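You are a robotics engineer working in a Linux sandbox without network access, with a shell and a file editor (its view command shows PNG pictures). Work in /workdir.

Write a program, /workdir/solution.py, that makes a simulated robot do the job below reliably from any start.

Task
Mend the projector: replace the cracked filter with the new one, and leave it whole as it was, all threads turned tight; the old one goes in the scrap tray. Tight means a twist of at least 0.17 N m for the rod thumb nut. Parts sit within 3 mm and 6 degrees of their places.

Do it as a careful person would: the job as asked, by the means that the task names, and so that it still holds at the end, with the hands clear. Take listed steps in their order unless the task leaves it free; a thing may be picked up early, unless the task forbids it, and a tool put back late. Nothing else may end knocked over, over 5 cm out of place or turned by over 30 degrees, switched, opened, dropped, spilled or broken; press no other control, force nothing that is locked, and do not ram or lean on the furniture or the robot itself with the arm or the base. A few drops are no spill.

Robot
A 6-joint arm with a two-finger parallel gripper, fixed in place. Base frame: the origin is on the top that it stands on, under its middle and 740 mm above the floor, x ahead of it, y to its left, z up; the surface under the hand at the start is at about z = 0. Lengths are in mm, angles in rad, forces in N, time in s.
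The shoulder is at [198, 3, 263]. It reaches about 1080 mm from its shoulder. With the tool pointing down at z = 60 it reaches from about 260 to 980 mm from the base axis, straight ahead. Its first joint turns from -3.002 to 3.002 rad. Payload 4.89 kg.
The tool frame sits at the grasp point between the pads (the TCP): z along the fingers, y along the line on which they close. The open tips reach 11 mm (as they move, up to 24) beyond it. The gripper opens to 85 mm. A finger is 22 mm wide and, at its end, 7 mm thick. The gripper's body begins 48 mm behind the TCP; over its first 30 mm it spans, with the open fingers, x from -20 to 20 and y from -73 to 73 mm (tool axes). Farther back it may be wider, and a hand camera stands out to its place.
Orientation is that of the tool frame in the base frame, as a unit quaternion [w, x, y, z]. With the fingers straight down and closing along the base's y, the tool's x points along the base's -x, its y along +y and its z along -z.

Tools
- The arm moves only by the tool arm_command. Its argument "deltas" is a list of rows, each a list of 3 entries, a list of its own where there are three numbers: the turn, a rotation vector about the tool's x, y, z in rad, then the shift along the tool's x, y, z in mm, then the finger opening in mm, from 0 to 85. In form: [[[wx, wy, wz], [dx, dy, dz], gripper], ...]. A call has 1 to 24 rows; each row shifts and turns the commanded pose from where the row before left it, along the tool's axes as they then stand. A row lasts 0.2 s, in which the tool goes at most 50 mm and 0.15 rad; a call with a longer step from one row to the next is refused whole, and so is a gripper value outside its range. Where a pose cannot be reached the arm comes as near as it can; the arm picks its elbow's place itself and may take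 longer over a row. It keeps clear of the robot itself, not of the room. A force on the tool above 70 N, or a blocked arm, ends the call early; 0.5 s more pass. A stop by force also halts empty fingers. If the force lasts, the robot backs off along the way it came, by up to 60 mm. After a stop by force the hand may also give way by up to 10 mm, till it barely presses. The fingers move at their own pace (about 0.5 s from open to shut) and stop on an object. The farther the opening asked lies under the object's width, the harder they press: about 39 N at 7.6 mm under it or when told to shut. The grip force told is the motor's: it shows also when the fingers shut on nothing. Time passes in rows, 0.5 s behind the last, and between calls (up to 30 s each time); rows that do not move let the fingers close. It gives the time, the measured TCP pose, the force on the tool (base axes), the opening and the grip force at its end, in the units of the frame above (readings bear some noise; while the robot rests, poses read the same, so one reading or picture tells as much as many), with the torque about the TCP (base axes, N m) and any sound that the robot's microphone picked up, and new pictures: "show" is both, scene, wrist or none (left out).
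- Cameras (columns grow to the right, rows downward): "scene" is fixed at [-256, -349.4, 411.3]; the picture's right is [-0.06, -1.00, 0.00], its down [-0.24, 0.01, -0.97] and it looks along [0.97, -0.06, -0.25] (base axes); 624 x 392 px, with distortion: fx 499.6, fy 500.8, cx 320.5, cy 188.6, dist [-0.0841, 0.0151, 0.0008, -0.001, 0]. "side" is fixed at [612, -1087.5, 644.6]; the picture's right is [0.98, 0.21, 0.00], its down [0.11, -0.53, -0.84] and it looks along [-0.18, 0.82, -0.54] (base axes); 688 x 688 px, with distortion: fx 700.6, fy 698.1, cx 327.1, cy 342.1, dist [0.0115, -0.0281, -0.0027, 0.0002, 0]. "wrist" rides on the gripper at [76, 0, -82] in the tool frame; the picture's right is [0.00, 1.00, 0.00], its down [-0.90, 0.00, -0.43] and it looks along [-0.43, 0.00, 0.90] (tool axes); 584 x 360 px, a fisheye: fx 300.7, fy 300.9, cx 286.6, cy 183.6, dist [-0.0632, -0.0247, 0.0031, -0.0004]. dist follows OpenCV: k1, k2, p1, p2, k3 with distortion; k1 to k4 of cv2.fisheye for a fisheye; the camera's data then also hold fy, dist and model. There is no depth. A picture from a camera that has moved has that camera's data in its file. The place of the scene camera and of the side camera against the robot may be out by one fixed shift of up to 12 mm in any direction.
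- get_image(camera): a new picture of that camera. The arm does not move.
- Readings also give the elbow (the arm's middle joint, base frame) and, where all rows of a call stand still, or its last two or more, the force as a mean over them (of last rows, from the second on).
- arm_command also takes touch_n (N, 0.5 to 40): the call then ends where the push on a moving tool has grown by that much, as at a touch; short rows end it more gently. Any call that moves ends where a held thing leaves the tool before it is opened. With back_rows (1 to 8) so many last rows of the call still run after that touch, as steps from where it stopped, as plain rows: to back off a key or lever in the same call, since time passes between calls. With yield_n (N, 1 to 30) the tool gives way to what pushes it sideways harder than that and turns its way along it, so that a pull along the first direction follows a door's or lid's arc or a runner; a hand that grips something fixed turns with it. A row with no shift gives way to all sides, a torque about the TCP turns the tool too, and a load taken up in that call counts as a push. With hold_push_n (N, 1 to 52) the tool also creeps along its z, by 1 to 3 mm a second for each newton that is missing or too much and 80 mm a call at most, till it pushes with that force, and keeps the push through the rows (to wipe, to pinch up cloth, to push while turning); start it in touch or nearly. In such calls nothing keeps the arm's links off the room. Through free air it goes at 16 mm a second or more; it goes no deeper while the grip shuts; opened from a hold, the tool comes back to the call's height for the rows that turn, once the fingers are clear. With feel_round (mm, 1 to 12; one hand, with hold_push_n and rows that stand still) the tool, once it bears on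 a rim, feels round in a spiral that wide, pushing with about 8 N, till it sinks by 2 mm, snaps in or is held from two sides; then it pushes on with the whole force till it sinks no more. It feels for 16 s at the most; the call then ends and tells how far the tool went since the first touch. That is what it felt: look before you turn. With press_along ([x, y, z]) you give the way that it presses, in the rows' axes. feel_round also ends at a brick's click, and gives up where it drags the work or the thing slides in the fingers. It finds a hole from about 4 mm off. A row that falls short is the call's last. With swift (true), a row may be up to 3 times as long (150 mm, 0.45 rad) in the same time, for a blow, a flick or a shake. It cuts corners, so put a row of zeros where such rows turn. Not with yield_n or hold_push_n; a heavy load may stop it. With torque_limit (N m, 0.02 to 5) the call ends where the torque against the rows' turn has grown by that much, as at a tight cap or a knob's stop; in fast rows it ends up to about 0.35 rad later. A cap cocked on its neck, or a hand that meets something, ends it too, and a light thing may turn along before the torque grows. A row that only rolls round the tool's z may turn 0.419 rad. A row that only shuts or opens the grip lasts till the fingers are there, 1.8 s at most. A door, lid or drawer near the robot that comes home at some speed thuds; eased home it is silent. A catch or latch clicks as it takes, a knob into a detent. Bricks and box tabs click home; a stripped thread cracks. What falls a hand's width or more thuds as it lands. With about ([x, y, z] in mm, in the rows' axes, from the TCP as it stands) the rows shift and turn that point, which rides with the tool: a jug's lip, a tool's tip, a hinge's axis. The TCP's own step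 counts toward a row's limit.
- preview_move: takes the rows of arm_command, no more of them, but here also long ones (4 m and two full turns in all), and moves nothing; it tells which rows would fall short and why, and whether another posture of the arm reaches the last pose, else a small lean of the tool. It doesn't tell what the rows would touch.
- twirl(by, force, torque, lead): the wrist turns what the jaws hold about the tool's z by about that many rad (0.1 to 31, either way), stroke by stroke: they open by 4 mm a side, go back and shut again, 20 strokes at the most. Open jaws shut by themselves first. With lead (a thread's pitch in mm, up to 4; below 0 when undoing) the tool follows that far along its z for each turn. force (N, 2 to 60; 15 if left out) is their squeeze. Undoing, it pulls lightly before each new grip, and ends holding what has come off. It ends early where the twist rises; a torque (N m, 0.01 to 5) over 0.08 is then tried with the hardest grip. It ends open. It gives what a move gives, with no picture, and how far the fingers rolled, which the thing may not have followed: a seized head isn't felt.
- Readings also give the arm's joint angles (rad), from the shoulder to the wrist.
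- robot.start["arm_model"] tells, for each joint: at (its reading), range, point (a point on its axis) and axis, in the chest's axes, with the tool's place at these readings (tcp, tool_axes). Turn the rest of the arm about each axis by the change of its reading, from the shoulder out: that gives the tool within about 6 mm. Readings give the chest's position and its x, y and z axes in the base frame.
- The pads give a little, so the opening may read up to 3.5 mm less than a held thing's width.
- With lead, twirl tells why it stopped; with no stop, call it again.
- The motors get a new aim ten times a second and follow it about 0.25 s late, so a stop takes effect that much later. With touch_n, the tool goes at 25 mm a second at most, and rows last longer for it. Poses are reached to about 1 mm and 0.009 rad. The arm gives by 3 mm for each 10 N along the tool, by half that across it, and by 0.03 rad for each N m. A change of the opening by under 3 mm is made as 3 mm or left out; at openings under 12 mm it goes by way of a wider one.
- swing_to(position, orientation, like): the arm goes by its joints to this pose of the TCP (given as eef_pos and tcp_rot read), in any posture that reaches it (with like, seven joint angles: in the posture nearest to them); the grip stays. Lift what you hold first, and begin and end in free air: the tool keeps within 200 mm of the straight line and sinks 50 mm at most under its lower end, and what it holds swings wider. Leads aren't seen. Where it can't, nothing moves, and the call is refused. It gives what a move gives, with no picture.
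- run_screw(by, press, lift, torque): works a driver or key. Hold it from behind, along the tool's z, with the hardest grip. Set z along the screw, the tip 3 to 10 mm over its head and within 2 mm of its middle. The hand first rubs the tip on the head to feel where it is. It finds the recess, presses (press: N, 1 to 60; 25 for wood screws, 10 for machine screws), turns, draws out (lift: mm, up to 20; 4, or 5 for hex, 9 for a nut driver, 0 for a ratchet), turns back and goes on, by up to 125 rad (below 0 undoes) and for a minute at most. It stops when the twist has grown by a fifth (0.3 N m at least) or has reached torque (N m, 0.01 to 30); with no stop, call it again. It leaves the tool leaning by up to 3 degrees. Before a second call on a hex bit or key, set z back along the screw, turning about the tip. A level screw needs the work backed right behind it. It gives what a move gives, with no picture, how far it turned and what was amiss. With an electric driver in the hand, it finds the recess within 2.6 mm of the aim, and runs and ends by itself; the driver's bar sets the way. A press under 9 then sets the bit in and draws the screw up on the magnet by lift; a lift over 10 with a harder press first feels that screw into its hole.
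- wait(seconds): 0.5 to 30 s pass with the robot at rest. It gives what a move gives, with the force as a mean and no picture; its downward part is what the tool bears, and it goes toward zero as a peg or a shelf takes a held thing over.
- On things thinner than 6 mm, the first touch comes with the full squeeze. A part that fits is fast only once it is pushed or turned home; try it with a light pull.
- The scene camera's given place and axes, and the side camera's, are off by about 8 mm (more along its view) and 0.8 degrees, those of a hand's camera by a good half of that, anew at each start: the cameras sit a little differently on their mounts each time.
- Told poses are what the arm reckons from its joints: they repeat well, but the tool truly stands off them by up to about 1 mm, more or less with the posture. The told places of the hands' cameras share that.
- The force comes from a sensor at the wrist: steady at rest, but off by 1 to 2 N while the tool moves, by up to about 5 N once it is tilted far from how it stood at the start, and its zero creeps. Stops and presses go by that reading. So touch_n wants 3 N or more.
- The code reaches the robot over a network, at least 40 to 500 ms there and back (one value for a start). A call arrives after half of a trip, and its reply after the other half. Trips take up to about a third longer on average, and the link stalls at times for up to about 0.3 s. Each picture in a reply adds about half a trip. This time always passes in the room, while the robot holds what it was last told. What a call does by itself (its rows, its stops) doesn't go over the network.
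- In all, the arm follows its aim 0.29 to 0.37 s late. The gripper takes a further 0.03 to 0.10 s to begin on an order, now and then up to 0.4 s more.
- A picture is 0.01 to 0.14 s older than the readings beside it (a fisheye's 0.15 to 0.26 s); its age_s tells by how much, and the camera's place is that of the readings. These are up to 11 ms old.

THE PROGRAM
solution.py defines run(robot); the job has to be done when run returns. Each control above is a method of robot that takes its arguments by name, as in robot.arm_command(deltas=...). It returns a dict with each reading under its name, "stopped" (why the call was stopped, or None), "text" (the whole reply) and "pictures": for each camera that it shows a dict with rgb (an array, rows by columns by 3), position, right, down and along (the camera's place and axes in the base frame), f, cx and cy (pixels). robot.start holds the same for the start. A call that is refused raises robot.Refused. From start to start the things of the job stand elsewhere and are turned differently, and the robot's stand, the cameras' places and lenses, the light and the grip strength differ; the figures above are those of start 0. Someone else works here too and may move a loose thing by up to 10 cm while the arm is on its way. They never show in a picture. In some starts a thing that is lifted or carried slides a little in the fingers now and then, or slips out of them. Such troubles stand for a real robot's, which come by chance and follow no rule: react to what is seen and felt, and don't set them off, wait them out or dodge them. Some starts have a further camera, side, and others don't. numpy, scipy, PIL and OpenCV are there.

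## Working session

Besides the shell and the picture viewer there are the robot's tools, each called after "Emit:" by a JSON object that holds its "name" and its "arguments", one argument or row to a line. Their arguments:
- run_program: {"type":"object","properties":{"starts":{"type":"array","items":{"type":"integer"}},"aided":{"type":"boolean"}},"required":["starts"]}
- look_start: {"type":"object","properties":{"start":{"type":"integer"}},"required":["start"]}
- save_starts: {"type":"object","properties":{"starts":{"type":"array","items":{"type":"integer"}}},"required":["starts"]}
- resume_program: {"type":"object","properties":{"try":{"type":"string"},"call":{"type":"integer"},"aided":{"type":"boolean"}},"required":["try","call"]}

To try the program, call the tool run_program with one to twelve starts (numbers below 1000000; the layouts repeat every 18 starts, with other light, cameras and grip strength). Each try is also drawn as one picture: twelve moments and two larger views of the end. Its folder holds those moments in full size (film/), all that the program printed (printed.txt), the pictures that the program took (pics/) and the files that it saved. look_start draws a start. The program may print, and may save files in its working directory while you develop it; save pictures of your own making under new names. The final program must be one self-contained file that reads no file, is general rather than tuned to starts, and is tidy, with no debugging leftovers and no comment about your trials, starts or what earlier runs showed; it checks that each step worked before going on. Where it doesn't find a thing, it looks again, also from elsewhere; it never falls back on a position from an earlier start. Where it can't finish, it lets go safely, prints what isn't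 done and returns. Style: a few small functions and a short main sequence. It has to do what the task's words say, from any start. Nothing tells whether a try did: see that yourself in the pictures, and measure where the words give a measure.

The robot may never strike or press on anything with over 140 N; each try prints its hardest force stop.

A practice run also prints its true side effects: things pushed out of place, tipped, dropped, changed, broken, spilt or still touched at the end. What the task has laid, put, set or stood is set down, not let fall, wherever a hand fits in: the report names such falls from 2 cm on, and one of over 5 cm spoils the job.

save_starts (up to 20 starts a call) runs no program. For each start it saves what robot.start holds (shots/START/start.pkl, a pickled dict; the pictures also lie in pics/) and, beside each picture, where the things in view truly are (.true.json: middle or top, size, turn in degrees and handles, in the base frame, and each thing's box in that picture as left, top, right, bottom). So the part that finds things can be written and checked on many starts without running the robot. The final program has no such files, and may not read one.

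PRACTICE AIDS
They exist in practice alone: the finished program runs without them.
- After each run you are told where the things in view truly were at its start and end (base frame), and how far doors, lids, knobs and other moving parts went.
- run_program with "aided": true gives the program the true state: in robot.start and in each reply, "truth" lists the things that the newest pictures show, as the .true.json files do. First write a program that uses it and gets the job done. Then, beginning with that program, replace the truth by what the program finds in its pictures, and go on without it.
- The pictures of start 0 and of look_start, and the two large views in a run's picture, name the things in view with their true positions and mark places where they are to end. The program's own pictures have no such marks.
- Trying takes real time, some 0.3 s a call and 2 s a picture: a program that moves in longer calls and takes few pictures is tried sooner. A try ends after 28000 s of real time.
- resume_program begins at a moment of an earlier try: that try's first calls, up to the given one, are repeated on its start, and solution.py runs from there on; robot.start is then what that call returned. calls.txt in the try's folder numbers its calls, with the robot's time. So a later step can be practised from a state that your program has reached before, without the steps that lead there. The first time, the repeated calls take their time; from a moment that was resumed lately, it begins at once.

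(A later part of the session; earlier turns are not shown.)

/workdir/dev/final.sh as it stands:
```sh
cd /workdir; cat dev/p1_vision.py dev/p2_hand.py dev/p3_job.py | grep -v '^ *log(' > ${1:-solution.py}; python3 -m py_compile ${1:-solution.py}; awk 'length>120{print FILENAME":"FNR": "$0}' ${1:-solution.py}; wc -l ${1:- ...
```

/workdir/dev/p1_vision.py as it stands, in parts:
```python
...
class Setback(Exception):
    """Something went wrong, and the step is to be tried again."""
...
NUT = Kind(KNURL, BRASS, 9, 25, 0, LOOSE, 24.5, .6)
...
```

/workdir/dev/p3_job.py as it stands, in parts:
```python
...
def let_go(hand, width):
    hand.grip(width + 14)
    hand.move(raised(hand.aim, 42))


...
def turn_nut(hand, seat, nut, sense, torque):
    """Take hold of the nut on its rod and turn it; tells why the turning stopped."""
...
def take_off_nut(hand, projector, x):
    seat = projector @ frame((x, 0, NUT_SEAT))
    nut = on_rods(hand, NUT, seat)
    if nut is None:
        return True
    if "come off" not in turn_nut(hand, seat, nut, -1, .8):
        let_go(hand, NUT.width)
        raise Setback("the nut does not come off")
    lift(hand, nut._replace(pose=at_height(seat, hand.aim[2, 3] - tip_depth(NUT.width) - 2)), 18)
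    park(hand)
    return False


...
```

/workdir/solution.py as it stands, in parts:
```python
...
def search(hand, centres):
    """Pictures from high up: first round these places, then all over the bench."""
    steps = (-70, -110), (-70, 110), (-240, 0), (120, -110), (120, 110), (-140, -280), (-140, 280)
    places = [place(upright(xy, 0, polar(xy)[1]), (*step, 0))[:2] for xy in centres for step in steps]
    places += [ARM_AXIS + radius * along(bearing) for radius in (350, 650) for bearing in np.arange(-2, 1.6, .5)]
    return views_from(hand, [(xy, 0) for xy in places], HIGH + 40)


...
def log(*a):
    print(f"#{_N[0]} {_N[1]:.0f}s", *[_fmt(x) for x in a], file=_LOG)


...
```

```bash
cd /workdir; python3 - <<'E'
def sub(f,a,b):
    s=open(f).read(); assert s.count(a)==1,(f,a,s.count(a)); open(f,'w').write(s.replace(a,b))
p1,p2,p3='dev/p1_vision.py','dev/p2_hand.py','dev/p3_job.py'
sub(p3,'''    if "come off" not in turn_nut(hand, seat, nut, -1, .8):
        let_go(hand, NUT.width)
        raise Setback("the nut does not come off")
''','''    turn_nut(hand, seat, nut, -1, .8)
''')
E
for s in 104 116 118 125; do echo == $s; grep -v "travel\|costs\|PREVIEW\|== \|twirl\|on rods" runs/024_start$s/log.txt | sed 's/array//g' | cut -c1-190 | grep -B4 -A7 "SETBACK the [pt]"; done; grep -h "STOP\|SOUND" runs/024*/log.txt | cut -c1-150
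```

```text
== 104
#203 824s hover 0.96 [ 0.42  0.11 -0.68] [ 345.46 -270.01   24.48] [-173.32    0.  ]
#206 829s straddle 0.32 [-0.06  0.41  0.32]
#207 831s grip 44.0 31.1 [-0.5, 0.4, 0.7]
#210 836s STOP stopped in row 6: the held thing left the tool; the commanded pose is now the measured one [372.0, -202.5, 118.6]
#210 836s SETBACK the part slipped out of the fingers
#228 869s seen new filter FILTER [ 536.37 -162.77    4.32] [  0.74 134.96] 0.98 lead [ 539.65 -162.43]
#228 869s seen new filter FILTER [ 536.37 -162.77    4.32] [  0.73 134.96] 0.98 lead [ 539.65 -162.43]
#246 913s seen new filter FILTER [ 364.27 -228.09    0.04] [  0.46 175.44] 0.99 lead [ 362.63 -229.79]
#250 921s hover 0.93 [ 0.28 -0.07 -0.6 ] [ 364.23 -228.14   24.34] [175.44   0.  ]
#252 925s straddle 0.06 [0.07 0.24 0.06]
#253 927s grip 44.0 32.0 [-0.3, -0.2, 0.1]
#257 934s in hand [ 0.52  0.05 24.16] 0.01 0.74 was [-0.08 -0.12 24.26]
--
#325 1051s straddle 0.02 [ 0.62 -0.36 -0.02]
#358 1321s seen nut NUT [ 407.89 -113.92   93.88] [  0.62 -17.25] 0.95 lead [454.79 -98.11]
#365 1336s seen nut NUT [ 214.62 -302.32   -1.33] [ 1.41 -0.01] 0.99 lead [ 217.25 -300.96]
#369 1343s hover 0.0 [0. 0. 0.] [ 214.77 -302.19   25.01] [59.65  0.  ]
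#369 1343s SETBACK the thing is not where it was seen
#387 1376s seen nut NUT [ 407.81 -113.85   93.98] [ 1.02 67.86] 0.8 lead [ 477.47 -115.52]
#397 1398s seen nut NUT [ 288.26 -249.93    0.  ] [ 2.84 -0.31] 1.0 lead [ 287.55 -250.28]
#401 1407s hover 0.78 [-1.05  2.68  6.11] [ 288.06 -249.59   26.34] [109.27   0.  ]
#406 1415s straddle 0.06 [-0.06  0.09  0.06]
#407 1416s grip 24.8 33.7 [-0.8, 0.2, -0.1]
#411 1424s in hand [-0.53  0.02 26.71] 0.15 0.91 was [-0.05  0.01 26.5 ]
#414 1429s slide on -0.31 [ 0.37 -0.32] [-0.2, -0.1, 0.6]
== 116
#139 692s hover 1.0 [0.03 0.09 0.22] [ 489.66 -126.3   100.33] [134.88   0.  ]
#144 699s straddle 0.03 [-0.06  0.2  -0.03]
#145 701s grip 44.0 35.2 [0.0, -0.1, 0.2]
#146 703s STOP stopped in row 11: the held thing left the tool; the commanded pose is now the measured one [489.5, -126.0, 137.9]
#146 703s SETBACK the part slipped out of the fingers
#155 716s seen scrap tray TRAY [ 641.75 -200.94    0.  ] [  0.   134.89] 1.0 lead [ 645.69 -221.64]
#168 738s hover 1.0 [ 0.07  0.24 -0.01] [ 489.39 -126.52  100.53] [134.88   0.  ]
#173 745s straddle 0.23 [ 0.21  0.22 -0.23]
#174 746s grip 44.0 34.5 [0.9, 1.4, -0.7]
#178 753s hover 0.62 [ 0.74 -0.95 -0.57] [ 641.96 -200.43   28.27] [134.89   0.23]
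#180 758s set down 0.53 [642.1, -200.8, 28.8] 0.23
#191 773s seen scrap tray TRAY [ 641.74 -201.16    0.  ] [  0.   134.85] 0.92 lead [ 645.1  -220.04]
== 118
#63 275s set down -0.45 [160.3, -555.8, 25.9] 1.13
#88 313s straddle 0.63 [0.82 0.34 0.63]
#92 504s grip 24.3 38.4 [-0.6, -0.4, -1.1]
#95 508s STOP stopped in row 8: the held thing left the tool; the commanded pose is now the measured one [147.0, -457.0, 151.2]
#95 508s SETBACK the part slipped out of the fingers
#113 537s seen scrap tray TRAY [  57.5  -489.24    0.  ] [ 0.   42.26] 0.91 lead [  78.17 -483.81]
#126 557s hover 1.0 [0.02 0.4  0.53] [ 158.95 -384.15  100.09] [89.95  0.  ]
#128 561s straddle 0.91 [-0.05 -0.55  0.91]
#129 562s grip 44.1 32.0 [-1.9, 0.0, 0.4]
#133 571s hover 0.65 [ 1.09  0.69 -1.26] [  57.92 -489.29   29.41] [-137.74    0.16]
#135 575s set down -0.61 [57.7, -489.9, 28.8] 0.16
#147 593s seen scrap tray TRAY [  57.86 -489.52    0.  ] [ 0.   42.36] 0.73 lead [  44.66 -470.41]
== 125
#194 664s hover 0.93 [-0.    0.16 -0.17] [932.9  160.5   24.13] [-151.34    0.  ]
#199 671s straddle 0.13 [ 0.2   0.9  -0.13]
#200 672s grip 44.1 35.5 [-0.7, -0.8, 0.8]
#201 674s STOP stopped in row 6: the held thing left the tool; the commanded pose is now the measured one [932.4, 160.4, 46.5]
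#201 674s SETBACK the part slipped out of the fingers
#220 702s seen new filter FILTER [933.02 160.75  -0.26] [ 0.38 28.76] 0.99 lead [933.83 161.32]
#224 709s hover 0.94 [-0.04  0.28 -0.19] [932.99 160.71  24.04] [-151.24    0.  ]
#227 714s straddle 0.26 [ 0.01 -0.01  0.26]
#228 714s grip 44.1 35.7 [0.0, -0.8, 1.3]
#232 722s in hand [ 0.45 -0.31 24.16] -0.33 0.67 was [ 0.1  -0.07 24.66]
#238 730s slide on 0.44 [-0.55  0.15] [-0.7, -0.4, 0.9]
#267 772s seen nut NUT [790.21 104.42   0.35] [1.62 0.14] 0.99 lead [791.06 105.27]
#210 836s STOP stopped in row 6: the held thing left the tool; the commanded pose is now the measured one [372.0, -202.5, 118.6]
#146 703s STOP stopped in row 11: the held thing left the tool; the commanded pose is now the measured one [489.5, -126.0, 137.9]
#95 508s STOP stopped in row 8: the held thing left the tool; the commanded pose is now the measured one [147.0, -457.0, 151.2]
#201 674s STOP stopped in row 6: the held thing left the tool; the commanded pose is now the measured one [932.4, 160.4, 46.5]
```

```bash
cd /workdir; sh dev/final.sh /tmp/final.py; sed -n '/finding things/,$p' /tmp/final.py
```

```text
975 /tmp/final.py
# ---------------------------------------------------------------- finding things

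def views_from(hand, places, z):
    """Pictures from above these (place, turn), taken one by one from as near as there is reach and known room."""
    if hand.aim[2, 3] < 60:
        hand.move(at_height(hand.aim, 70))
    hand.opening = 85.0
    for xy, turn in places:
        bearing = polar(xy)[1]
        for near in np.linspace(xy, ARM_AXIS + 480 * along(max(bearing, -1.5)), 4):
            goal = downward(near, z, bearing + np.pi + turn)
            lowest = hand.lowest([goal])[0]
            if (lowest < HIGH or not hand.room.views) and hand.travel(at_height(goal, max(z, lowest))):
                yield hand.look()
                break


def views_of(hand, xy, z):
    """Three pictures of the place from the sides where the hand can come low; the sides change after a setback."""
    turns = np.array([-1.2, 0, 1.2, -.6, .6, -1.8, 1.8, -2.4]) + (0, .3, -.3)[hand.setbacks % 3]
    excess = np.maximum(hand.lowest([downward(xy, z, polar(xy)[1] + np.pi + turn) for turn in turns]) - z, 0)
    return list(islice(views_from(hand, [(xy, turns[i]) for i in np.argsort(excess // 50, kind="stable")], z), 3))


def search(hand, centres):
    """Pictures from high up: first round these places, then all over the bench."""
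    steps = (-70, -110), (-70, 110), (-240, 0), (120, -110), (120, 110), (-140, -280), (-140, 280)
    places = [place(upright(xy, 0, polar(xy)[1]), (*step, 0))[:2] for xy in centres for step in steps]
    places += [ARM_AXIS + radius * along(bearing) for radius in (350, 650) for bearing in np.arange(-2, 1.6, .5)]
    return views_from(hand, [(xy, 0) for xy in places], HIGH + 40)


def find_projector(hand):
    """Search for the projector, first round the red tray as the fixed cameras show it."""
    fixed = [View(picture) for name, picture in hand.robot.start["pictures"].items() if name != "wrist"]
    for view in search(hand, [point[:2] for view in fixed for point in patches(view, TRAY, (400, -100), 850)][:1]):
        for rough in spot([view], PROJECTOR, view.origin, 480):
            if abs(rough.pose[2, 3]) < 30 and (projector := survey(hand, rough.pose)):
                return projector
    raise Setback("the projector is not to be seen")


def survey(hand, rough):
    """Look at the projector from several sides, which gives its exact pose and calibrates the camera."""
    square = heading_of(rough) + np.round((rest_heading(xy_of(rough)) - heading_of(rough)) / (np.pi / 2)) * np.pi / 2
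    sightings = []
    for turn, back, side, z in ((0, 20, 0, 230), (-1, 15, 60, 160), (-1, 15, -60, 160), (0, 15, 60, 160),
                                (0, 15, -60, 160), (1, 15, 60, 160), (1, 15, -60, 160), (1, 20, 0, 150)):
        goal = downward(xy_of(rough), z, square + turn * np.pi / 2) @ frame((-back, side, 0))
        if hand.reaches(goal):
            hand.move(goal)
            view = hand.look()
            sightings += [(view, thing.pose) for thing in spot([view], PROJECTOR, xy_of(rough), 50)]
    if len(sightings) < 5:
        return None
    hand.mount, pose, share = calibrate(sightings)
    hand.room = Room(View(view.lens, hand.mount) for view in hand.room.views)
    hand.room.add_projector(pose)
    return best([Thing(share, PROJECTOR, pose)])


def amid_bench(view, kind):
    """The places of the kind's patches that have bench or tray round them."""
    ring = np.c_[(abs(kind.outline[:, 0]).max() + 20) * along(np.arange(24) * np.pi / 12), np.zeros(24)]
    return [point[:2] for point in patches(view, kind, view.origin, 450)
            if np.isfinite(view.floor_behind(point + ring)).mean() > .35]


def leads(hand, projector, kinds):
    """Places where such a thing may lie: by the latest pictures, where the hand has been, then by a new search."""
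    for kind, view in product(kinds, reversed(hand.room.views)):
        yield from amid_bench(view, kind)
    yield from [xy_of(projector)] + hand.placed[::-1]
    for view in search(hand, [xy_of(projector)]):
        yield from (xy for kind in kinds for xy in amid_bench(view, kind))


def lies_loose(thing, projector):
    """Whether the thing lies beside the projector or on top of it: it is no part of it, nor printed on the leaflet."""
    points = place(np.linalg.inv(projector) @ thing.pose, thing.kind.outline[:, :3])
    (x, y, z), bottom = abs(points.mean(0)), points[:, 2].min()
    beside = (x > 45 or y > 25) and -6 < bottom < 28
    on_top = x < 50 and y < 30 and z > FILTER_SEAT and bottom < ROD_TOP + 3
    return beside or on_top and np.hypot(x - ROD_X, y) > 5


def locate(hand, projector, name, kinds, wanted=lambda views, thing: True):
    """Follow the leads, with a close look from three sides, till one of them is the loose thing that is wanted."""
    checked = []
    for xy in leads(hand, projector, kinds):
        if all(np.linalg.norm(xy - other) > 50 for other in checked):
            checked.append(xy)
            views = views_of(hand, xy, 100)
            for thing in (thing for kind in kinds if views for thing in spot(views, kind, xy, 2 * kind.width + 40)):
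                if lies_loose(thing, projector) and wanted(views, thing):
                    return thing
    raise Setback(f"the {name} is not to be seen")


def locate_filter(hand, projector, cracked):
    """The filter that is on the rods, else the loose one; one that is not face up may be either."""
    return (on_rods(hand, FITTED_FILTER, raised(projector, FILTER_SEAT))
            or locate(hand, projector, "cracked filter" if cracked else "new filter", [FILTER, FILTER_FACE_DOWN],
                      lambda views, thing: tilt_of(thing.pose) > 1 or is_cracked(views, thing.pose) == cracked))


def on_rods(hand, kind, seat):
    """The part that is on the rods, on this seat or over it; None if there is none."""
    views = views_of(hand, xy_of(seat), NEAR + 25)
    if len(views) < 2:
        raise Setback("the projector is out of reach")
    things = [fit(views, kind, at_height(seat, z), THREADED) for z in np.arange(seat[2, 3], ROD_TOP + 1, 6)]
    return best(thing for thing in things
                if apart(thing.pose, seat) < 3 and seat[2, 3] - 7 < thing.pose[2, 3] < ROD_TOP + 4)


def is_seated(thing, seat):
    return thing is not None and abs(thing.pose[2, 3] - seat[2, 3]) < 2.5


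def is_askew(thing):
    return tilt_of(thing.pose) > (.1 if thing.kind.period else .35)


# ---------------------------------------------------------------- handling

def grip_pose(thing, heading, lean=0.0, shift=0.0):
    """The tool's pose for holding the thing across its width, with the fingertips just above what it lies on."""
    x, y, z = place(thing.pose, (shift, 0, 8))
    sag = thing.kind.width / 2 * abs(thing.pose[2, 1]) * (thing.kind.period > 0)
    bottom = z - 8 if not is_askew(thing) else max(place(thing.pose, thing.kind.outline[:, :3])[:, 2].min(), 0)
    tips = downward((x, y), max(z - 6 - sag, bottom + 2 + 7 * abs(np.sin(lean))), heading)
    return tips @ frame(turn=(0, lean, 0)) @ frame((4 * np.sign(lean), 0, -tip_depth(thing.kind.width)))


def both_ways(xy, heading):
    """The heading and its opposite as far as the last joint has them in its range, the easier first."""
    rolls = wrap(heading - rest_heading(xy) + np.array([0, np.pi]))
    return [rest_heading(xy) + roll for roll in sorted(rolls, key=abs) if abs(roll) < 2.75]


def round_about(xy):
    """Headings for handling a round thing, the easier for the last joint first."""
    return rest_heading(xy) + .6 * np.array([0, 1, -1, 2, -2, 3, -3])


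def pitch(forward, up):
    """The lean of the hand that would bring an axis upright; half a turn counts as positive."""
    return wrap(np.arctan2(forward, up) - .6) + .6


def holds_on(thing, awkward):
    """The ways of gripping the thing, leaning so that a toppled one can be turned up; then ways that reach farther."""
    xy, (length, across, axis) = xy_of(thing.pose), thing.pose[:3, :3].T
    if thing.kind.period:
        length = length if abs(length[2]) < .7 else np.cross(across, (0, 0, 1))
        headings = both_ways(xy, np.arctan2(length[1], length[0]))
        spares, shifts = [heading + turn for turn in (0, .5, -.5) for heading in headings], (0, 20, -20)
    else:
        on_side = [heading + turn for turn in (0, .3, -.3) for heading in both_ways(xy, np.arctan2(axis[1], axis[0]))]
        spares, shifts = round_about(xy), (0,)
        headings = on_side if abs(axis[2]) < .9 else spares
    leans = {heading: -.6 * np.fix(np.clip(pitch(axis[:2] @ along(heading), axis[2]), -1, 1)) for heading in headings}
    ways = dict.fromkeys((heading, part * lean) for part in (1, .5, 0) for heading, lean in leans.items())
    return ([grip_pose(thing, *way, shift) for shift in shifts[:3 if awkward else 1] for way in ways],
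            [grip_pose(thing, way, lean, shift) for lean, way, shift in product((.4, -.4, .7, -.7), spares, shifts)])


def rest_pose(hand, xy, z, heading):
    """The tool's pose for setting its load down here, leaning so that the load is as upright as it can be."""
    x, y, down = hand.load.pose[:3, 2]
    most = 1.3 if hand.load.kind.period else 1.0
    lean = np.clip([-y, pitch(x, -down) * (abs(y) < .8), 0], [-.5, -.6, 0], [.5, most, 0])
    pose = downward(xy, 0, heading) @ frame(turn=(0, lean[1], 0)) @ frame(turn=(lean[0], 0, 0))
    pose[:2, 3] -= place(pose @ hand.load.pose, (0, 0, 8))[:2] - xy
    return raised(pose, z - place(pose, hand.points())[:, 2].min())


def approach(hand, *choices):
    """Go to just above a pose from the first list that has one in reach; roomy and untried poses come first."""
    for goals in filter(None, choices):
        tries = [sum(apart(goal, old) < 10 and abs(roll_of(goal) - roll_of(old)) < .2 for old in hand.tried)
                 for goal in goals]
        costs = hand.crowding(goals) + .002 * np.arange(len(goals)) + .15 * np.array(tries)
        for goal in (goals[i] for i in np.argsort(costs)):
            hand.tried.append(goal)
            if hand.travel(raised(goal, 42), goal):
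                return goal
    raise Setback("the place is out of reach")


def hover(hand, thing, *choices):
    """Approach one of these poses at the thing, and see that it is still there."""
    goal = approach(hand, *choices)
    seen = fit([hand.look()], thing.kind, thing.pose, (1, 1, 1, .02, .02, .02), 1.5)
    if seen.share < .7 * thing.kind.least:
        raise Setback("the thing is not where it was seen")
    return goal


def over_rods(hand, goal):
    if not hand.travel(at_height(goal, NEAR), goal):
        raise Setback("the projector is out of reach")


def straddle(hand, goal, short=5.0):
    """Lower the open fingers round a thing; they may end that much short of the goal."""
    hand.settle(at_height(goal, hand.aim[2, 3]))
    left = hand.feel(goal, 7.0)
    if left > short:
        hand.move(raised(hand.aim, 42))
        raise Setback("the fingers met something")


def let_go(hand, width):
    hand.grip(width + 14)
    hand.move(raised(hand.aim, 42))


def lift(hand, thing, rise):
    """Shut the fingers on the thing between them and draw it up; tells whether it is held square."""
    square = not is_askew(thing) and tilt_of(hand.aim) > np.pi - .1 and apart(hand.aim, thing.pose) < 8
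    pose = upright(xy_of(hand.aim), thing.pose[2, 3], heading_of(hand.aim)) if square else thing.pose
    hand.grip(thing.kind.width - 9 if square else 0)
    if hand.holds() and (9 if thing.kind.period else 20) < hand.state["grip_width"] < thing.kind.width + 4:
        hand.load = Thing(thing.share, FILTER if thing.kind.period else NUT, np.linalg.inv(hand.pose()) @ pose)
        if hand.feel(raised(hand.aim, rise), 15.0) < 3:
            return square
    let_go(hand, thing.kind.width)
    raise Setback("the part could not be lifted")


def pick(hand, thing):
    """Pick the thing up and tell that it is held; one that can't be held square is only set right on the bench."""
    hand.grip(thing.kind.width + 14)
    goal = hover(hand, thing, *holds_on(thing, is_askew(thing) or len(hand.tried) > 1))
    if thing.kind.period and abs(goal[:3, 1] @ thing.pose[:3, 0]) > .3:
        hand.grip(80)  # the fingers come down aslant, and turn the filter as they shut
    straddle(hand, goal, 22 if is_askew(thing) else 7)
    if not lift(hand, thing, 42):
        park(hand)
    return hand.load is not None


def set_down(hand, goal):
    """Lower the held thing till it stands, and let go of it."""
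    height = hand.feel(raised(goal, -12)) - 12
    hand.placed.append(xy_of(goal))
    if not -11 < height < 16:
        raise Setback("the part does not stand where it should")
    let_go(hand, hand.state["grip_width"])


def park(hand):
    """Set the held thing down on a free part of the bench."""
    spots = hand.room.free_spots(xy_of(hand.aim), hand.placed)
    set_down(hand, approach(hand, [rest_pose(hand, xy, 0, heading) for xy in spots for heading in round_about(xy)]))


def slide_on(hand, seat):
    """Lower the held part over the rods onto its seat, feeling for them if it meets their tips, and let go."""
    over_rods(hand, seat @ np.linalg.inv(hand.load.pose))
    seen = fit([hand.look()], hand.load.kind, hand.pose() @ hand.load.pose, PINCHED)
    goal = seat @ (np.linalg.inv(seen.pose) @ hand.pose() if seen.share > .5 else np.linalg.inv(hand.load.pose))
    hand.settle(raised(goal, ROD_TOP - seat[2, 3] + 7))
    for radius in (4, 8, None):
        height = hand.feel(raised(goal, -8)) - 8
        if height < 6:
            return let_go(hand, hand.load.kind.width)
        if radius:
            hand.feel_round(radius)
            goal[:2, 3] = xy_of(hand.aim)
    hand.feel(at_height(hand.aim, NEAR), 15.0)
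    raise Setback("the part does not go onto the rods")


def turn_nut(hand, seat, nut, sense, torque):
    """Take hold of the nut on its rod and turn it; tells why the turning stopped."""
    goal = grip_pose(nut._replace(pose=at_height(seat, max(seat[2, 3], nut.pose[2, 3]))), rest_heading(xy_of(seat)))
    hand.grip(NUT.width + 14)
    over_rods(hand, goal)
    straddle(hand, goal)
    return next(filter(None, (hand.twirl(31 * sense, torque) for _ in range(4))), "")


# ---------------------------------------------------------------- the steps of the job
# Each step first looks: it tells that it is done only if it sees so, and otherwise does what is missing.

def take_off_nut(hand, projector, x):
    seat = projector @ frame((x, 0, NUT_SEAT))
    nut = on_rods(hand, NUT, seat)
    if nut is None:
        return True
    turn_nut(hand, seat, nut, -1, .8)
    lift(hand, nut._replace(pose=at_height(seat, hand.aim[2, 3] - tip_depth(NUT.width) - 2)), 18)
    park(hand)
    return False


def scrap_filter(hand, projector):
    tray = locate(hand, projector, "scrap tray", [TRAY])
    old = locate_filter(hand, projector, cracked=True)
    inside = (abs(place(np.linalg.inv(tray.pose) @ old.pose, FILTER.outline[:, :3])) < [62, 47, 26]).all()
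    was_set_down = any(np.linalg.norm(xy_of(old.pose) - xy) < 10 for xy in hand.placed[-1:])
    if inside and (was_set_down or len(hand.tried) > 8):
        return True
    if pick(hand, old):
        xy = xy_of(tray.pose)
        goals = [rest_pose(hand, xy, TRAY_FLOOR, heading) for heading in both_ways(xy, heading_of(tray.pose))]
        leaning = [goal @ frame(turn=(*.2 * way, 0)) for goal in goals for way in along(np.arange(4) * np.pi / 2)]
        set_down(hand, hover(hand, tray, goals, leaning))
    return False


def fit_filter(hand, projector):
    seat = upright(xy_of(projector), FILTER_SEAT, both_ways(xy_of(projector), heading_of(projector))[0])
    new = locate_filter(hand, projector, cracked=False)
    if new.kind is FITTED_FILTER and is_seated(new, seat):
        return True
    if pick(hand, new):
        slide_on(hand, seat)
    return False


def fit_nut(hand, projector, x):
    seat = projector @ frame((x, 0, NUT_SEAT))
    nut = on_rods(hand, NUT, seat)
    if nut is None:
        if pick(hand, locate(hand, projector, "nut", [NUT], lambda views, thing: not has_cord(views, thing.pose))):
            slide_on(hand, upright(xy_of(seat), THREAD_START, rest_heading(xy_of(seat))))
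        return False
    if nut.pose[2, 3] < THREAD_START + 5:
        # It is drawn up twice, since a peak in the twist's reading can end the turning early.
        why = turn_nut(hand, seat, nut, 1, TIGHT) + hand.twirl(3, TIGHT)
        let_go(hand, NUT.width)
        if "torque asked for" in why and is_seated(on_rods(hand, NUT, seat), seat):
            return True
    take_off_nut(hand, projector, x)
    return False


def withdraw(hand):
    return hand.travel(at_height(hand.aim, max(hand.aim[2, 3], 230)))


def until_done(hand, step, *arguments):
    """Repeat the step, each time with an empty hand, till it tells that it is done; None if it never does."""
    hand.tried.clear()
    for _ in range(ROUNDS):
        try:
            if hand.load:
                park(hand)
            if result := step(hand, *arguments):
                return result
        except (Setback, hand.robot.Refused) as setback:
            hand.setbacks += 1
            print(f"{step.__name__.replace('_', ' ')}: {setback}")
    return None


def run(robot):
    hand = Hand(robot)
    steps = [("taking off the first nut", take_off_nut, -ROD_X),
             ("taking off the second nut", take_off_nut, ROD_X),
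             ("putting the cracked filter in the tray", scrap_filter),
             ("fitting the new filter", fit_filter),
             ("screwing on the first nut", fit_nut, -ROD_X),
             ("screwing on the second nut", fit_nut, ROD_X)]
    projector = until_done(hand, find_projector)
    while projector and steps and until_done(hand, steps[0][1], projector.pose, *steps[0][2:]):
        steps.pop(0)
    until_done(hand, withdraw)
    print("Not done: " + "; ".join(step[0] for step in steps) if steps else "The projector is mended.")
```

```bash
cd /workdir; python3 - <<'E'
import glob,re,numpy as np
A=[]
for f in sorted(glob.glob('runs/02[234]*/log.txt')+glob.glob('runs/014*/log.txt')):
    for l in open(f):
        if 'on rods NUT' in l:
            A.append((float(re.search(r'\[\[(\S+),',l).group(1)),f[5:-8],l.split()[0]))
A.sort()
print(len(A)); print([a for a in A if .28<a[0]<.8])
E
sh dev/final.sh; sed -n 1,30p solution.py; md5sum solution.py
```

```text
361
[(0.75, '014_start26', '#264'), (0.75, '014_start32', '#275'), (0.75, '024_start114', '#94'), (0.76, '014_start26', '#338'), (0.76, '014_start32', '#1067'), (0.76, '023_start107', '#289'), (0.77, '024_start113', '#102'), (0.78, '023_start107', '#356'), (0.78, '023_start109', '#269'), (0.79, '023_start109', '#335'), (0.79, '024_start113', '#143'), (0.79, '024_start113', '#163'), (0.79, '024_start113', '#221'), (0.79, '024_start113', '#62')]
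975 solution.py
"""Mend the projector: undo its two thumb nuts, swap the cracked filter for the new one, tighten the nuts."""
from collections import deque, namedtuple
from itertools import chain, combinations, islice, product

import cv2
import numpy as np
from scipy import ndimage
from scipy.optimize import least_squares
from scipy.spatial.transform import Rotation

# Sizes of the parts (mm); heights are those of undersides, above the bench.
ROD_X, ROD_TOP, THREAD_START = 34.0, 112.0, 100.0
FILTER_SEAT, FILTER_TOP, NUT_SEAT, TRAY_FLOOR = 76.0, 88.0, 94.0, 4.0
PITCH = 1.0
TIGHT = 0.30  # N m; the task asks for 0.17 at least

# Heights of the tool point for passing over the projector, and over everything on the bench.
NEAR, HIGH = 150.0, 340.0
ROUNDS = 24  # attempts at one step


class Setback(Exception):
    """Something went wrong, and the step is to be tried again."""


# ---------------------------------------------------------------- poses (4 x 4 matrices)

def frame(position=(0, 0, 0), turn=(0, 0, 0)):
    pose = np.eye(4)
    pose[:3, :3], pose[:3, 3] = Rotation.from_rotvec(turn).as_matrix(), position
b266d662cbd8e35f306e4038412adbe0  solution.py
```

Emit:
{"name": "run_program", "arguments": {
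  "starts": [113,117,121,122,123,124,126,127,128,129,131,135]
}}

```text
start 113: the program ran to its end; ended at 1680 s after 416 calls; force stops 0; side effects: none; picture: runs/026_start113/film.png
truly, at the start (base frame, mm): grating plate middle [258.0, -285.0, 49.0], turned -90.0 degrees; lens plate middle [258.0, -285.0, 67.0], turned -90.0 degrees; new filter middle [80.0, -404.0, 9.0], turned -179.0 degrees; rod thumb nut middle [258.0, -251.0, 101.0], turned -90.0 degrees; rod thumb nut middle [258.0, -319.0, 101.0], turned -90.0 degrees; cracked filter middle [258.0, -285.0, 85.0], turned -90.0 degrees; scrap tray top [209.0, -445.0, 4.0], turned -8.0 degrees; scrap tray middle [209.0, -445.0, 11.0], turned -8.0 degrees
truly, at the end (base frame, mm): grating plate middle [258.0, -285.0, 49.0], turned -90.0 degrees; lens plate middle [258.0, -285.0, 67.0], turned -90.0 degrees; new filter middle [258.0, -285.0, 85.0], turned -90.0 degrees; rod thumb nut middle [258.0, -251.0, 101.0], turned -20.0 degrees; rod thumb nut middle [258.0, -319.0, 101.0], turned 43.0 degrees; cracked filter middle [209.0, -446.0, 13.0], turned -8.0 degrees; scrap tray top [209.0, -445.0, 4.0], turned -8.0 degrees; projector leaflet middle [467.0, -266.0, 133.0], turned -81.0 degrees; scrap tray middle [209.0, -445.0, 11.0], turned -8.0 degrees; red plug middle [378.0, 0.0, 8.0], turned -90.0 degrees; green plug middle [379.0, 47.0, 8.0], turned -90.0 degrees; yellow plug middle [379.0, 94.0, 8.0], turned -90.0 degrees
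take off nut: the part could not be lifted
take off nut: the part could not be lifted
The projector is mended.

start 117: the program ran to its end; ended at 1321 s after 371 calls; force stops 0; side effects: none; picture: runs/026_start117/film.png
truly, at the start (base frame, mm): grating plate middle [258.0, -285.0, 49.0], turned -90.0 degrees; lens plate middle [258.0, -285.0, 67.0], turned -90.0 degrees; new filter middle [122.0, -346.0, 9.0], turned -53.0 degrees; rod thumb nut middle [258.0, -251.0, 101.0], turned -90.0 degrees; rod thumb nut middle [258.0, -319.0, 101.0], turned -90.0 degrees; cracked filter middle [258.0, -285.0, 85.0], turned -90.0 degrees; scrap tray top [313.0, -445.0, 4.0], turned -90.0 degrees
truly, at the end (base frame, mm): grating plate middle [258.0, -285.0, 49.0], turned -90.0 degrees; lens plate middle [258.0, -285.0, 67.0], turned -90.0 degrees; new filter middle [258.0, -285.0, 85.0], turned -90.0 degrees; rod thumb nut middle [258.0, -251.0, 101.0], turned -128.0 degrees; rod thumb nut middle [258.0, -319.0, 101.0], turned 42.0 degrees; cracked filter middle [312.0, -445.0, 13.0], turned -90.0 degrees; scrap tray top [313.0, -445.0, 4.0], turned -90.0 degrees; scrap tray middle [313.0, -445.0, 11.0], turned -90.0 degrees; projector leaflet middle [557.0, -391.0, 133.0], turned -97.0 degrees; red plug middle [378.0, 0.0, 8.0], turned -90.0 degrees; green plug middle [379.0, 47.0, 8.0], turned -90.0 degrees; yellow plug middle [379.0, 94.0, 8.0], turned -90.0 degrees
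The projector is mended.

start 121: the program ran to its end; ended at 1531 s after 405 calls; force stops 0; side effects: none; picture: runs/026_start121/film.png
truly, at the start (base frame, mm): grating plate middle [634.0, 9.0, 49.0], turned 0.0 degrees; lens plate middle [634.0, 9.0, 67.0], turned 0.0 degrees; new filter middle [730.0, -104.0, 9.0], turned -37.0 degrees; rod thumb nut middle [600.0, 9.0, 102.0], turned 0.0 degrees; rod thumb nut middle [668.0, 9.0, 102.0], turned 0.0 degrees; cracked filter middle [634.0, 9.0, 85.0], turned 0.0 degrees; scrap tray top [793.0, 64.0, 4.0], turned 0.0 degrees; red plug middle [348.0, 128.0, 8.0], turned 0.0 degrees; green plug middle [301.0, 130.0, 8.0], turned 0.0 degrees; projector leaflet middle [764.0, 277.0, 133.0], turned 2.0 degrees; yellow plug middle [254.0, 130.0, 8.0], turned 0.0 degrees
truly, at the end (base frame, mm): grating plate middle [634.0, 9.0, 49.0], turned 0.0 degrees; lens plate middle [634.0, 9.0, 67.0], turned 0.0 degrees; new filter middle [634.0, 9.0, 85.0], turned 0.0 degrees; rod thumb nut middle [668.0, 9.0, 101.0], turned 9.0 degrees; rod thumb nut middle [600.0, 9.0, 101.0], turned 80.0 degrees; cracked filter middle [793.0, 63.0, 13.0], turned 0.0 degrees; scrap tray top [794.0, 64.0, 4.0], turned 0.0 degrees; scrap tray middle [794.0, 64.0, 11.0], turned 0.0 degrees; projector leaflet middle [764.0, 277.0, 133.0], turned 2.0 degrees; red plug middle [348.0, 128.0, 8.0], turned 0.0 degrees; green plug middle [301.0, 130.0, 8.0], turned 0.0 degrees; yellow plug middle [254.0, 130.0, 8.0], turned 0.0 degrees
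fit nut: the thing is not where it was seen
The projector is mended.

start 122: the program ran to its end; ended at 1986 s after 582 calls; force stops 0; side effects: none; picture: runs/026_start122/film.png
truly, at the start (base frame, mm): grating plate middle [384.0, -90.0, 49.0], turned -45.0 degrees; lens plate middle [384.0, -90.0, 67.0], turned -45.0 degrees; new filter middle [345.0, -270.0, 9.0], turned 7.0 degrees; rod thumb nut middle [360.0, -66.0, 101.0], turned -45.0 degrees; rod thumb nut middle [408.0, -114.0, 101.0], turned -45.0 degrees; cracked filter middle [384.0, -90.0, 85.0], turned -45.0 degrees; scrap tray top [536.0, -164.0, 4.0], turned -45.0 degrees; projector leaflet middle [601.0, 50.0, 133.0], turned -46.0 degrees; scrap tray middle [536.0, -164.0, 11.0], turned -45.0 degrees
truly, at the end (base frame, mm): grating plate middle [384.0, -90.0, 49.0], turned -45.0 degrees; lens plate middle [384.0, -90.0, 67.0], turned -45.0 degrees; new filter middle [384.0, -90.0, 85.0], turned -45.0 degrees; rod thumb nut middle [360.0, -66.0, 101.0], turned -128.0 degrees; rod thumb nut middle [408.0, -114.0, 101.0], turned 90.0 degrees; cracked filter middle [535.0, -164.0, 13.0], turned -45.0 degrees; scrap tray top [536.0, -164.0, 4.0], turned -45.0 degrees; projector leaflet middle [601.0, 50.0, 133.0], turned -46.0 degrees; scrap tray middle [536.0, -164.0, 11.0], turned -45.0 degrees; green plug middle [235.0, 231.0, 8.0], turned -45.0 degrees; yellow plug middle [202.0, 264.0, 8.0], turned -45.0 degrees
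fit nut: the nut is not to be seen
The projector is mended.

start 123: the program ran to its end; ended at 1516 s after 498 calls; force stops 0; side effects: none; picture: runs/026_start123/film.png
truly, at the start (base frame, mm): grating plate middle [349.0, -125.0, 49.0], turned -45.0 degrees; lens plate middle [349.0, -125.0, 67.0], turned -45.0 degrees; new filter middle [333.0, -331.0, 9.0], turned -140.0 degrees; rod thumb nut middle [325.0, -101.0, 101.0], turned -45.0 degrees; rod thumb nut middle [373.0, -149.0, 101.0], turned -45.0 degrees; cracked filter middle [349.0, -125.0, 85.0], turned -45.0 degrees; scrap tray top [501.0, -199.0, 4.0], turned -45.0 degrees; projector leaflet middle [525.0, 64.0, 133.0], turned -55.0 degrees; scrap tray middle [501.0, -199.0, 11.0], turned -45.0 degrees
truly, at the end (base frame, mm): grating plate middle [349.0, -125.0, 49.0], turned -45.0 degrees; lens plate middle [349.0, -125.0, 67.0], turned -45.0 degrees; new filter middle [349.0, -125.0, 85.0], turned -45.0 degrees; rod thumb nut middle [325.0, -101.0, 101.0], turned -145.0 degrees; rod thumb nut middle [373.0, -149.0, 101.0], turned -78.0 degrees; cracked filter middle [500.0, -199.0, 13.0], turned -45.0 degrees; scrap tray top [501.0, -200.0, 4.0], turned -45.0 degrees; projector leaflet middle [525.0, 64.0, 133.0], turned -55.0 degrees; scrap tray middle [501.0, -200.0, 11.0], turned -45.0 degrees; red plug middle [232.0, 161.0, 8.0], turned -45.0 degrees; green plug middle [200.0, 196.0, 8.0], turned -45.0 degrees; yellow plug middle [167.0, 229.0, 8.0], turned -45.0 degrees
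take off nut: the part slipped out of the fingers
fit nut: the thing is not where it was seen
The projector is mended.

start 124: the program ran to its end; ended at 1363 s after 367 calls; force stops 0; side effects: none; picture: runs/026_start124/film.png
truly, at the start (base frame, mm): grating plate middle [455.0, -161.0, 49.0], turned -45.0 degrees; lens plate middle [455.0, -161.0, 67.0], turned -45.0 degrees; new filter middle [461.0, -395.0, 9.0], turned -148.0 degrees; rod thumb nut middle [431.0, -136.0, 101.0], turned -45.0 degrees; rod thumb nut middle [479.0, -185.0, 101.0], turned -45.0 degrees; cracked filter middle [455.0, -161.0, 85.0], turned -45.0 degrees; scrap tray top [607.0, -235.0, 4.0], turned -45.0 degrees; projector leaflet middle [732.0, -47.0, 133.0], turned -42.0 degrees; scrap tray middle [607.0, -235.0, 11.0], turned -45.0 degrees; red plug middle [338.0, 126.0, 8.0], turned -45.0 degrees
truly, at the end (base frame, mm): grating plate middle [455.0, -161.0, 49.0], turned -45.0 degrees; lens plate middle [455.0, -161.0, 67.0], turned -45.0 degrees; new filter middle [455.0, -160.0, 85.0], turned -45.0 degrees; rod thumb nut middle [479.0, -185.0, 101.0], turned -94.0 degrees; rod thumb nut middle [431.0, -136.0, 101.0], turned -97.0 degrees; cracked filter middle [606.0, -234.0, 13.0], turned -45.0 degrees; scrap tray top [607.0, -235.0, 4.0], turned -45.0 degrees; scrap tray middle [607.0, -235.0, 11.0], turned -45.0 degrees; projector leaflet middle [732.0, -47.0, 133.0], turned -42.0 degrees; red plug middle [338.0, 126.0, 8.0], turned -45.0 degrees; green plug middle [306.0, 160.0, 8.0], turned -45.0 degrees; yellow plug middle [273.0, 193.0, 8.0], turned -45.0 degrees
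The projector is mended.

start 126: the program ran to its end; ended at 2340 s after 1049 calls; force stops 2, the hardest at 70 N; side effects: filter worn was dropped, not set down; picture: runs/026_start126/film.png
truly, at the start (base frame, mm): grating plate middle [524.0, -300.0, 49.0], turned -45.0 degrees; lens plate middle [524.0, -300.0, 67.0], turned -45.0 degrees; new filter middle [532.0, -509.0, 9.0], turned 64.0 degrees; rod thumb nut middle [500.0, -276.0, 102.0], turned -45.0 degrees; rod thumb nut middle [548.0, -324.0, 102.0], turned -45.0 degrees; cracked filter middle [524.0, -300.0, 85.0], turned -45.0 degrees; scrap tray top [676.0, -375.0, 4.0], turned -45.0 degrees; green plug middle [375.0, 20.0, 8.0], turned -45.0 degrees; yellow plug middle [342.0, 53.0, 8.0], turned -45.0 degrees; red plug middle [407.0, -14.0, 8.0], turned -45.0 degrees
truly, at the end (base frame, mm): grating plate middle [524.0, -300.0, 49.0], turned -45.0 degrees; lens plate middle [523.0, -300.0, 67.0], turned -45.0 degrees; new filter middle [532.0, -509.0, 9.0], turned 64.0 degrees; rod thumb nut middle [404.0, -204.0, 8.0], turned 107.0 degrees; rod thumb nut middle [448.0, -408.0, 8.0], turned -142.0 degrees; cracked filter middle [590.0, -335.0, 13.0], turned -128.0 degrees; scrap tray top [684.0, -382.0, 4.0], turned -42.0 degrees; scrap tray middle [684.0, -382.0, 11.0], turned -42.0 degrees; projector leaflet middle [772.0, -187.0, 133.0], turned -50.0 degrees; red plug middle [407.0, -14.0, 8.0], turned -45.0 degrees
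scrap filter: the part slipped out of the fingers
scrap filter: the fingers met something
scrap filter: the fingers met something
scrap filter: the fingers met something
scrap filter: the fingers met something
scrap filter: something is in the way
scrap filter: something is in the way
scrap filter: the arm was stopped on its way
scrap filter: something is in the way
scrap filter: something is in the way
scrap filter: the fingers met something
scrap filter: something is in the way
scrap filter: something is in the way
scrap filter: the arm was stopped on its way
scrap filter: something is in the way
scrap filter: something is in the way
scrap filter: the fingers met something
scrap filter: something is in the way
scrap filter: the fingers met something
scrap filter: something is in the way
scrap filter: something is in the way
scrap filter: something is in the way
scrap filter: the fingers met something
scrap filter: something is in the way
Not done: putting the cracked filter in the tray; fitting the new filter; screwing on the first nut; screwing on the second nut

start 127: the program ran to its end; ended at 1468 s after 365 calls; force stops 0; side effects: none; picture: runs/026_start127/film.png
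truly, at the start (base frame, mm): grating plate middle [419.0, -54.0, 49.0], turned -45.0 degrees; lens plate middle [419.0, -54.0, 67.0], turned -45.0 degrees; new filter middle [368.0, -244.0, 9.0], turned 61.0 degrees; rod thumb nut middle [395.0, -30.0, 101.0], turned -45.0 degrees; rod thumb nut middle [443.0, -78.0, 101.0], turned -45.0 degrees; cracked filter middle [419.0, -54.0, 85.0], turned -45.0 degrees; scrap tray top [571.0, -129.0, 4.0], turned -45.0 degrees; red plug middle [302.0, 232.0, 8.0], turned -45.0 degrees; projector leaflet middle [678.0, 90.0, 133.0], turned -49.0 degrees; green plug middle [270.0, 266.0, 8.0], turned -45.0 degrees; yellow plug middle [237.0, 299.0, 8.0], turned -45.0 degrees
truly, at the end (base frame, mm): grating plate middle [419.0, -54.0, 49.0], turned -45.0 degrees; lens plate middle [419.0, -54.0, 67.0], turned -45.0 degrees; new filter middle [419.0, -55.0, 85.0], turned 134.0 degrees; rod thumb nut middle [395.0, -30.0, 101.0], turned 71.0 degrees; rod thumb nut middle [443.0, -78.0, 101.0], turned 96.0 degrees; cracked filter middle [572.0, -129.0, 13.0], turned -45.0 degrees; scrap tray top [571.0, -129.0, 4.0], turned -45.0 degrees; scrap tray middle [571.0, -129.0, 11.0], turned -45.0 degrees; projector leaflet middle [678.0, 90.0, 133.0], turned -49.0 degrees; red plug middle [302.0, 232.0, 8.0], turned -45.0 degrees; green plug middle [270.0, 266.0, 8.0], turned -45.0 degrees; yellow plug middle [237.0, 299.0, 8.0], turned -45.0 degrees
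The projector is mended.

start 128: the program ran to its end; ended at 1275 s after 357 calls; force stops 0; side effects: none; picture: runs/026_start128/film.png
truly, at the start (base frame, mm): grating plate middle [634.0, 9.0, 49.0], turned 0.0 degrees; lens plate middle [634.0, 9.0, 67.0], turned 0.0 degrees; new filter middle [791.0, -78.0, 9.0], turned 128.0 degrees; rod thumb nut middle [600.0, 9.0, 102.0], turned 0.0 degrees; rod thumb nut middle [668.0, 9.0, 102.0], turned 0.0 degrees; cracked filter middle [634.0, 9.0, 85.0], turned 0.0 degrees; scrap tray top [785.0, 55.0, 4.0], turned 10.0 degrees; scrap tray middle [785.0, 55.0, 11.0], turned 10.0 degrees; projector leaflet middle [652.0, 269.0, 133.0], turned -7.0 degrees
truly, at the end (base frame, mm): grating plate middle [634.0, 9.0, 49.0], turned 0.0 degrees; lens plate middle [634.0, 9.0, 67.0], turned 0.0 degrees; new filter middle [633.0, 9.0, 85.0], turned 180.0 degrees; rod thumb nut middle [668.0, 9.0, 101.0], turned -36.0 degrees; rod thumb nut middle [600.0, 9.0, 101.0], turned -38.0 degrees; cracked filter middle [786.0, 55.0, 13.0], turned 10.0 degrees; scrap tray top [786.0, 55.0, 4.0], turned 10.0 degrees; scrap tray middle [786.0, 55.0, 11.0], turned 10.0 degrees; projector leaflet middle [652.0, 269.0, 133.0], turned -7.0 degrees; red plug middle [348.0, 128.0, 8.0], turned 0.0 degrees; green plug middle [301.0, 130.0, 8.0], turned 0.0 degrees; yellow plug middle [254.0, 130.0, 8.0], turned 0.0 degrees
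The projector is mended.

start 129: the program ran to its end; ended at 1369 s after 376 calls; force stops 0; side effects: none; picture: runs/026_start129/film.png
truly, at the start (base frame, mm): grating plate middle [285.0, 258.0, 49.0], turned 0.0 degrees; lens plate middle [285.0, 258.0, 67.0], turned 0.0 degrees; new filter middle [438.0, 90.0, 9.0], turned -11.0 degrees; rod thumb nut middle [251.0, 258.0, 101.0], turned 0.0 degrees; rod thumb nut middle [319.0, 258.0, 101.0], turned 0.0 degrees; cracked filter middle [285.0, 258.0, 85.0], turned 0.0 degrees; scrap tray top [417.0, 318.0, 4.0], turned 149.0 degrees; projector leaflet middle [263.0, 534.0, 133.0], turned -7.0 degrees; scrap tray middle [417.0, 318.0, 11.0], turned 149.0 degrees
truly, at the end (base frame, mm): grating plate middle [285.0, 258.0, 49.0], turned 0.0 degrees; lens plate middle [285.0, 258.0, 67.0], turned 0.0 degrees; new filter middle [285.0, 258.0, 85.0], turned 0.0 degrees; rod thumb nut middle [319.0, 258.0, 101.0], turned -50.0 degrees; rod thumb nut middle [251.0, 258.0, 101.0], turned 135.0 degrees; cracked filter middle [418.0, 318.0, 13.0], turned -31.0 degrees; scrap tray top [417.0, 318.0, 4.0], turned 149.0 degrees; scrap tray middle [417.0, 318.0, 11.0], turned 149.0 degrees; projector leaflet middle [263.0, 534.0, 133.0], turned -7.0 degrees; red plug middle [0.0, 378.0, 8.0], turned 0.0 degrees; green plug middle [-47.0, 380.0, 8.0], turned 0.0 degrees; yellow plug middle [-94.0, 380.0, 8.0], turned 0.0 degrees
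The projector is mended.

start 131: the program ran to its end; ended at 1457 s after 400 calls; force stops 0; side effects: none; picture: runs/026_start131/film.png
truly, at the start (base frame, mm): grating plate middle [258.0, -285.0, 49.0], turned -90.0 degrees; lens plate middle [258.0, -285.0, 67.0], turned -90.0 degrees; new filter middle [80.0, -404.0, 9.0], turned -179.0 degrees; rod thumb nut middle [258.0, -251.0, 101.0], turned -90.0 degrees; rod thumb nut middle [258.0, -319.0, 101.0], turned -90.0 degrees; cracked filter middle [258.0, -285.0, 85.0], turned -90.0 degrees; scrap tray top [209.0, -445.0, 4.0], turned -8.0 degrees; projector leaflet middle [467.0, -266.0, 133.0], turned -81.0 degrees; red plug middle [378.0, 0.0, 8.0], turned -90.0 degrees; green plug middle [379.0, 47.0, 8.0], turned -90.0 degrees; yellow plug middle [379.0, 94.0, 8.0], turned -90.0 degrees
truly, at the end (base frame, mm): grating plate middle [258.0, -285.0, 49.0], turned -90.0 degrees; lens plate middle [258.0, -285.0, 67.0], turned -90.0 degrees; new filter middle [258.0, -285.0, 85.0], turned -90.0 degrees; rod thumb nut middle [258.0, -319.0, 101.0], turned -175.0 degrees; rod thumb nut middle [258.0, -251.0, 101.0], turned 128.0 degrees; cracked filter middle [209.0, -446.0, 13.0], turned -8.0 degrees; scrap tray top [209.0, -445.0, 4.0], turned -8.0 degrees; projector leaflet middle [467.0, -266.0, 133.0], turned -81.0 degrees; scrap tray middle [209.0, -445.0, 11.0], turned -8.0 degrees; red plug middle [378.0, 0.0, 8.0], turned -90.0 degrees; green plug middle [379.0, 47.0, 8.0], turned -90.0 degrees; yellow plug middle [379.0, 94.0, 8.0], turned -90.0 degrees
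take off nut: the part could not be lifted
The projector is mended.

start 135: the program ran to its end; ended at 1394 s after 357 calls; force stops 0; side effects: none; picture: runs/026_start135/film.png
truly, at the start (base frame, mm): grating plate middle [258.0, -285.0, 49.0], turned -90.0 degrees; lens plate middle [258.0, -285.0, 67.0], turned -90.0 degrees; new filter middle [122.0, -346.0, 9.0], turned -53.0 degrees; rod thumb nut middle [258.0, -251.0, 101.0], turned -90.0 degrees; rod thumb nut middle [258.0, -319.0, 101.0], turned -90.0 degrees; cracked filter middle [258.0, -285.0, 85.0], turned -90.0 degrees; scrap tray top [313.0, -445.0, 4.0], turned -90.0 degrees; red plug middle [378.0, 0.0, 8.0], turned -90.0 degrees; green plug middle [379.0, 47.0, 8.0], turned -90.0 degrees; yellow plug middle [379.0, 94.0, 8.0], turned -90.0 degrees; projector leaflet middle [557.0, -391.0, 133.0], turned -97.0 degrees
truly, at the end (base frame, mm): grating plate middle [258.0, -285.0, 49.0], turned -90.0 degrees; lens plate middle [258.0, -285.0, 67.0], turned -90.0 degrees; new filter middle [258.0, -285.0, 85.0], turned -90.0 degrees; rod thumb nut middle [258.0, -251.0, 101.0], turned -132.0 degrees; rod thumb nut middle [258.0, -319.0, 101.0], turned 49.0 degrees; cracked filter middle [314.0, -445.0, 13.0], turned -90.0 degrees; scrap tray top [313.0, -445.0, 4.0], turned -90.0 degrees; scrap tray middle [313.0, -445.0, 11.0], turned -90.0 degrees; projector leaflet middle [557.0, -391.0, 133.0], turned -97.0 degrees; red plug middle [378.0, 0.0, 8.0], turned -90.0 degrees; green plug middle [379.0, 47.0, 8.0], turned -90.0 degrees; yellow plug middle [379.0, 94.0, 8.0], turned -90.0 degrees
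The projector is mended.
```

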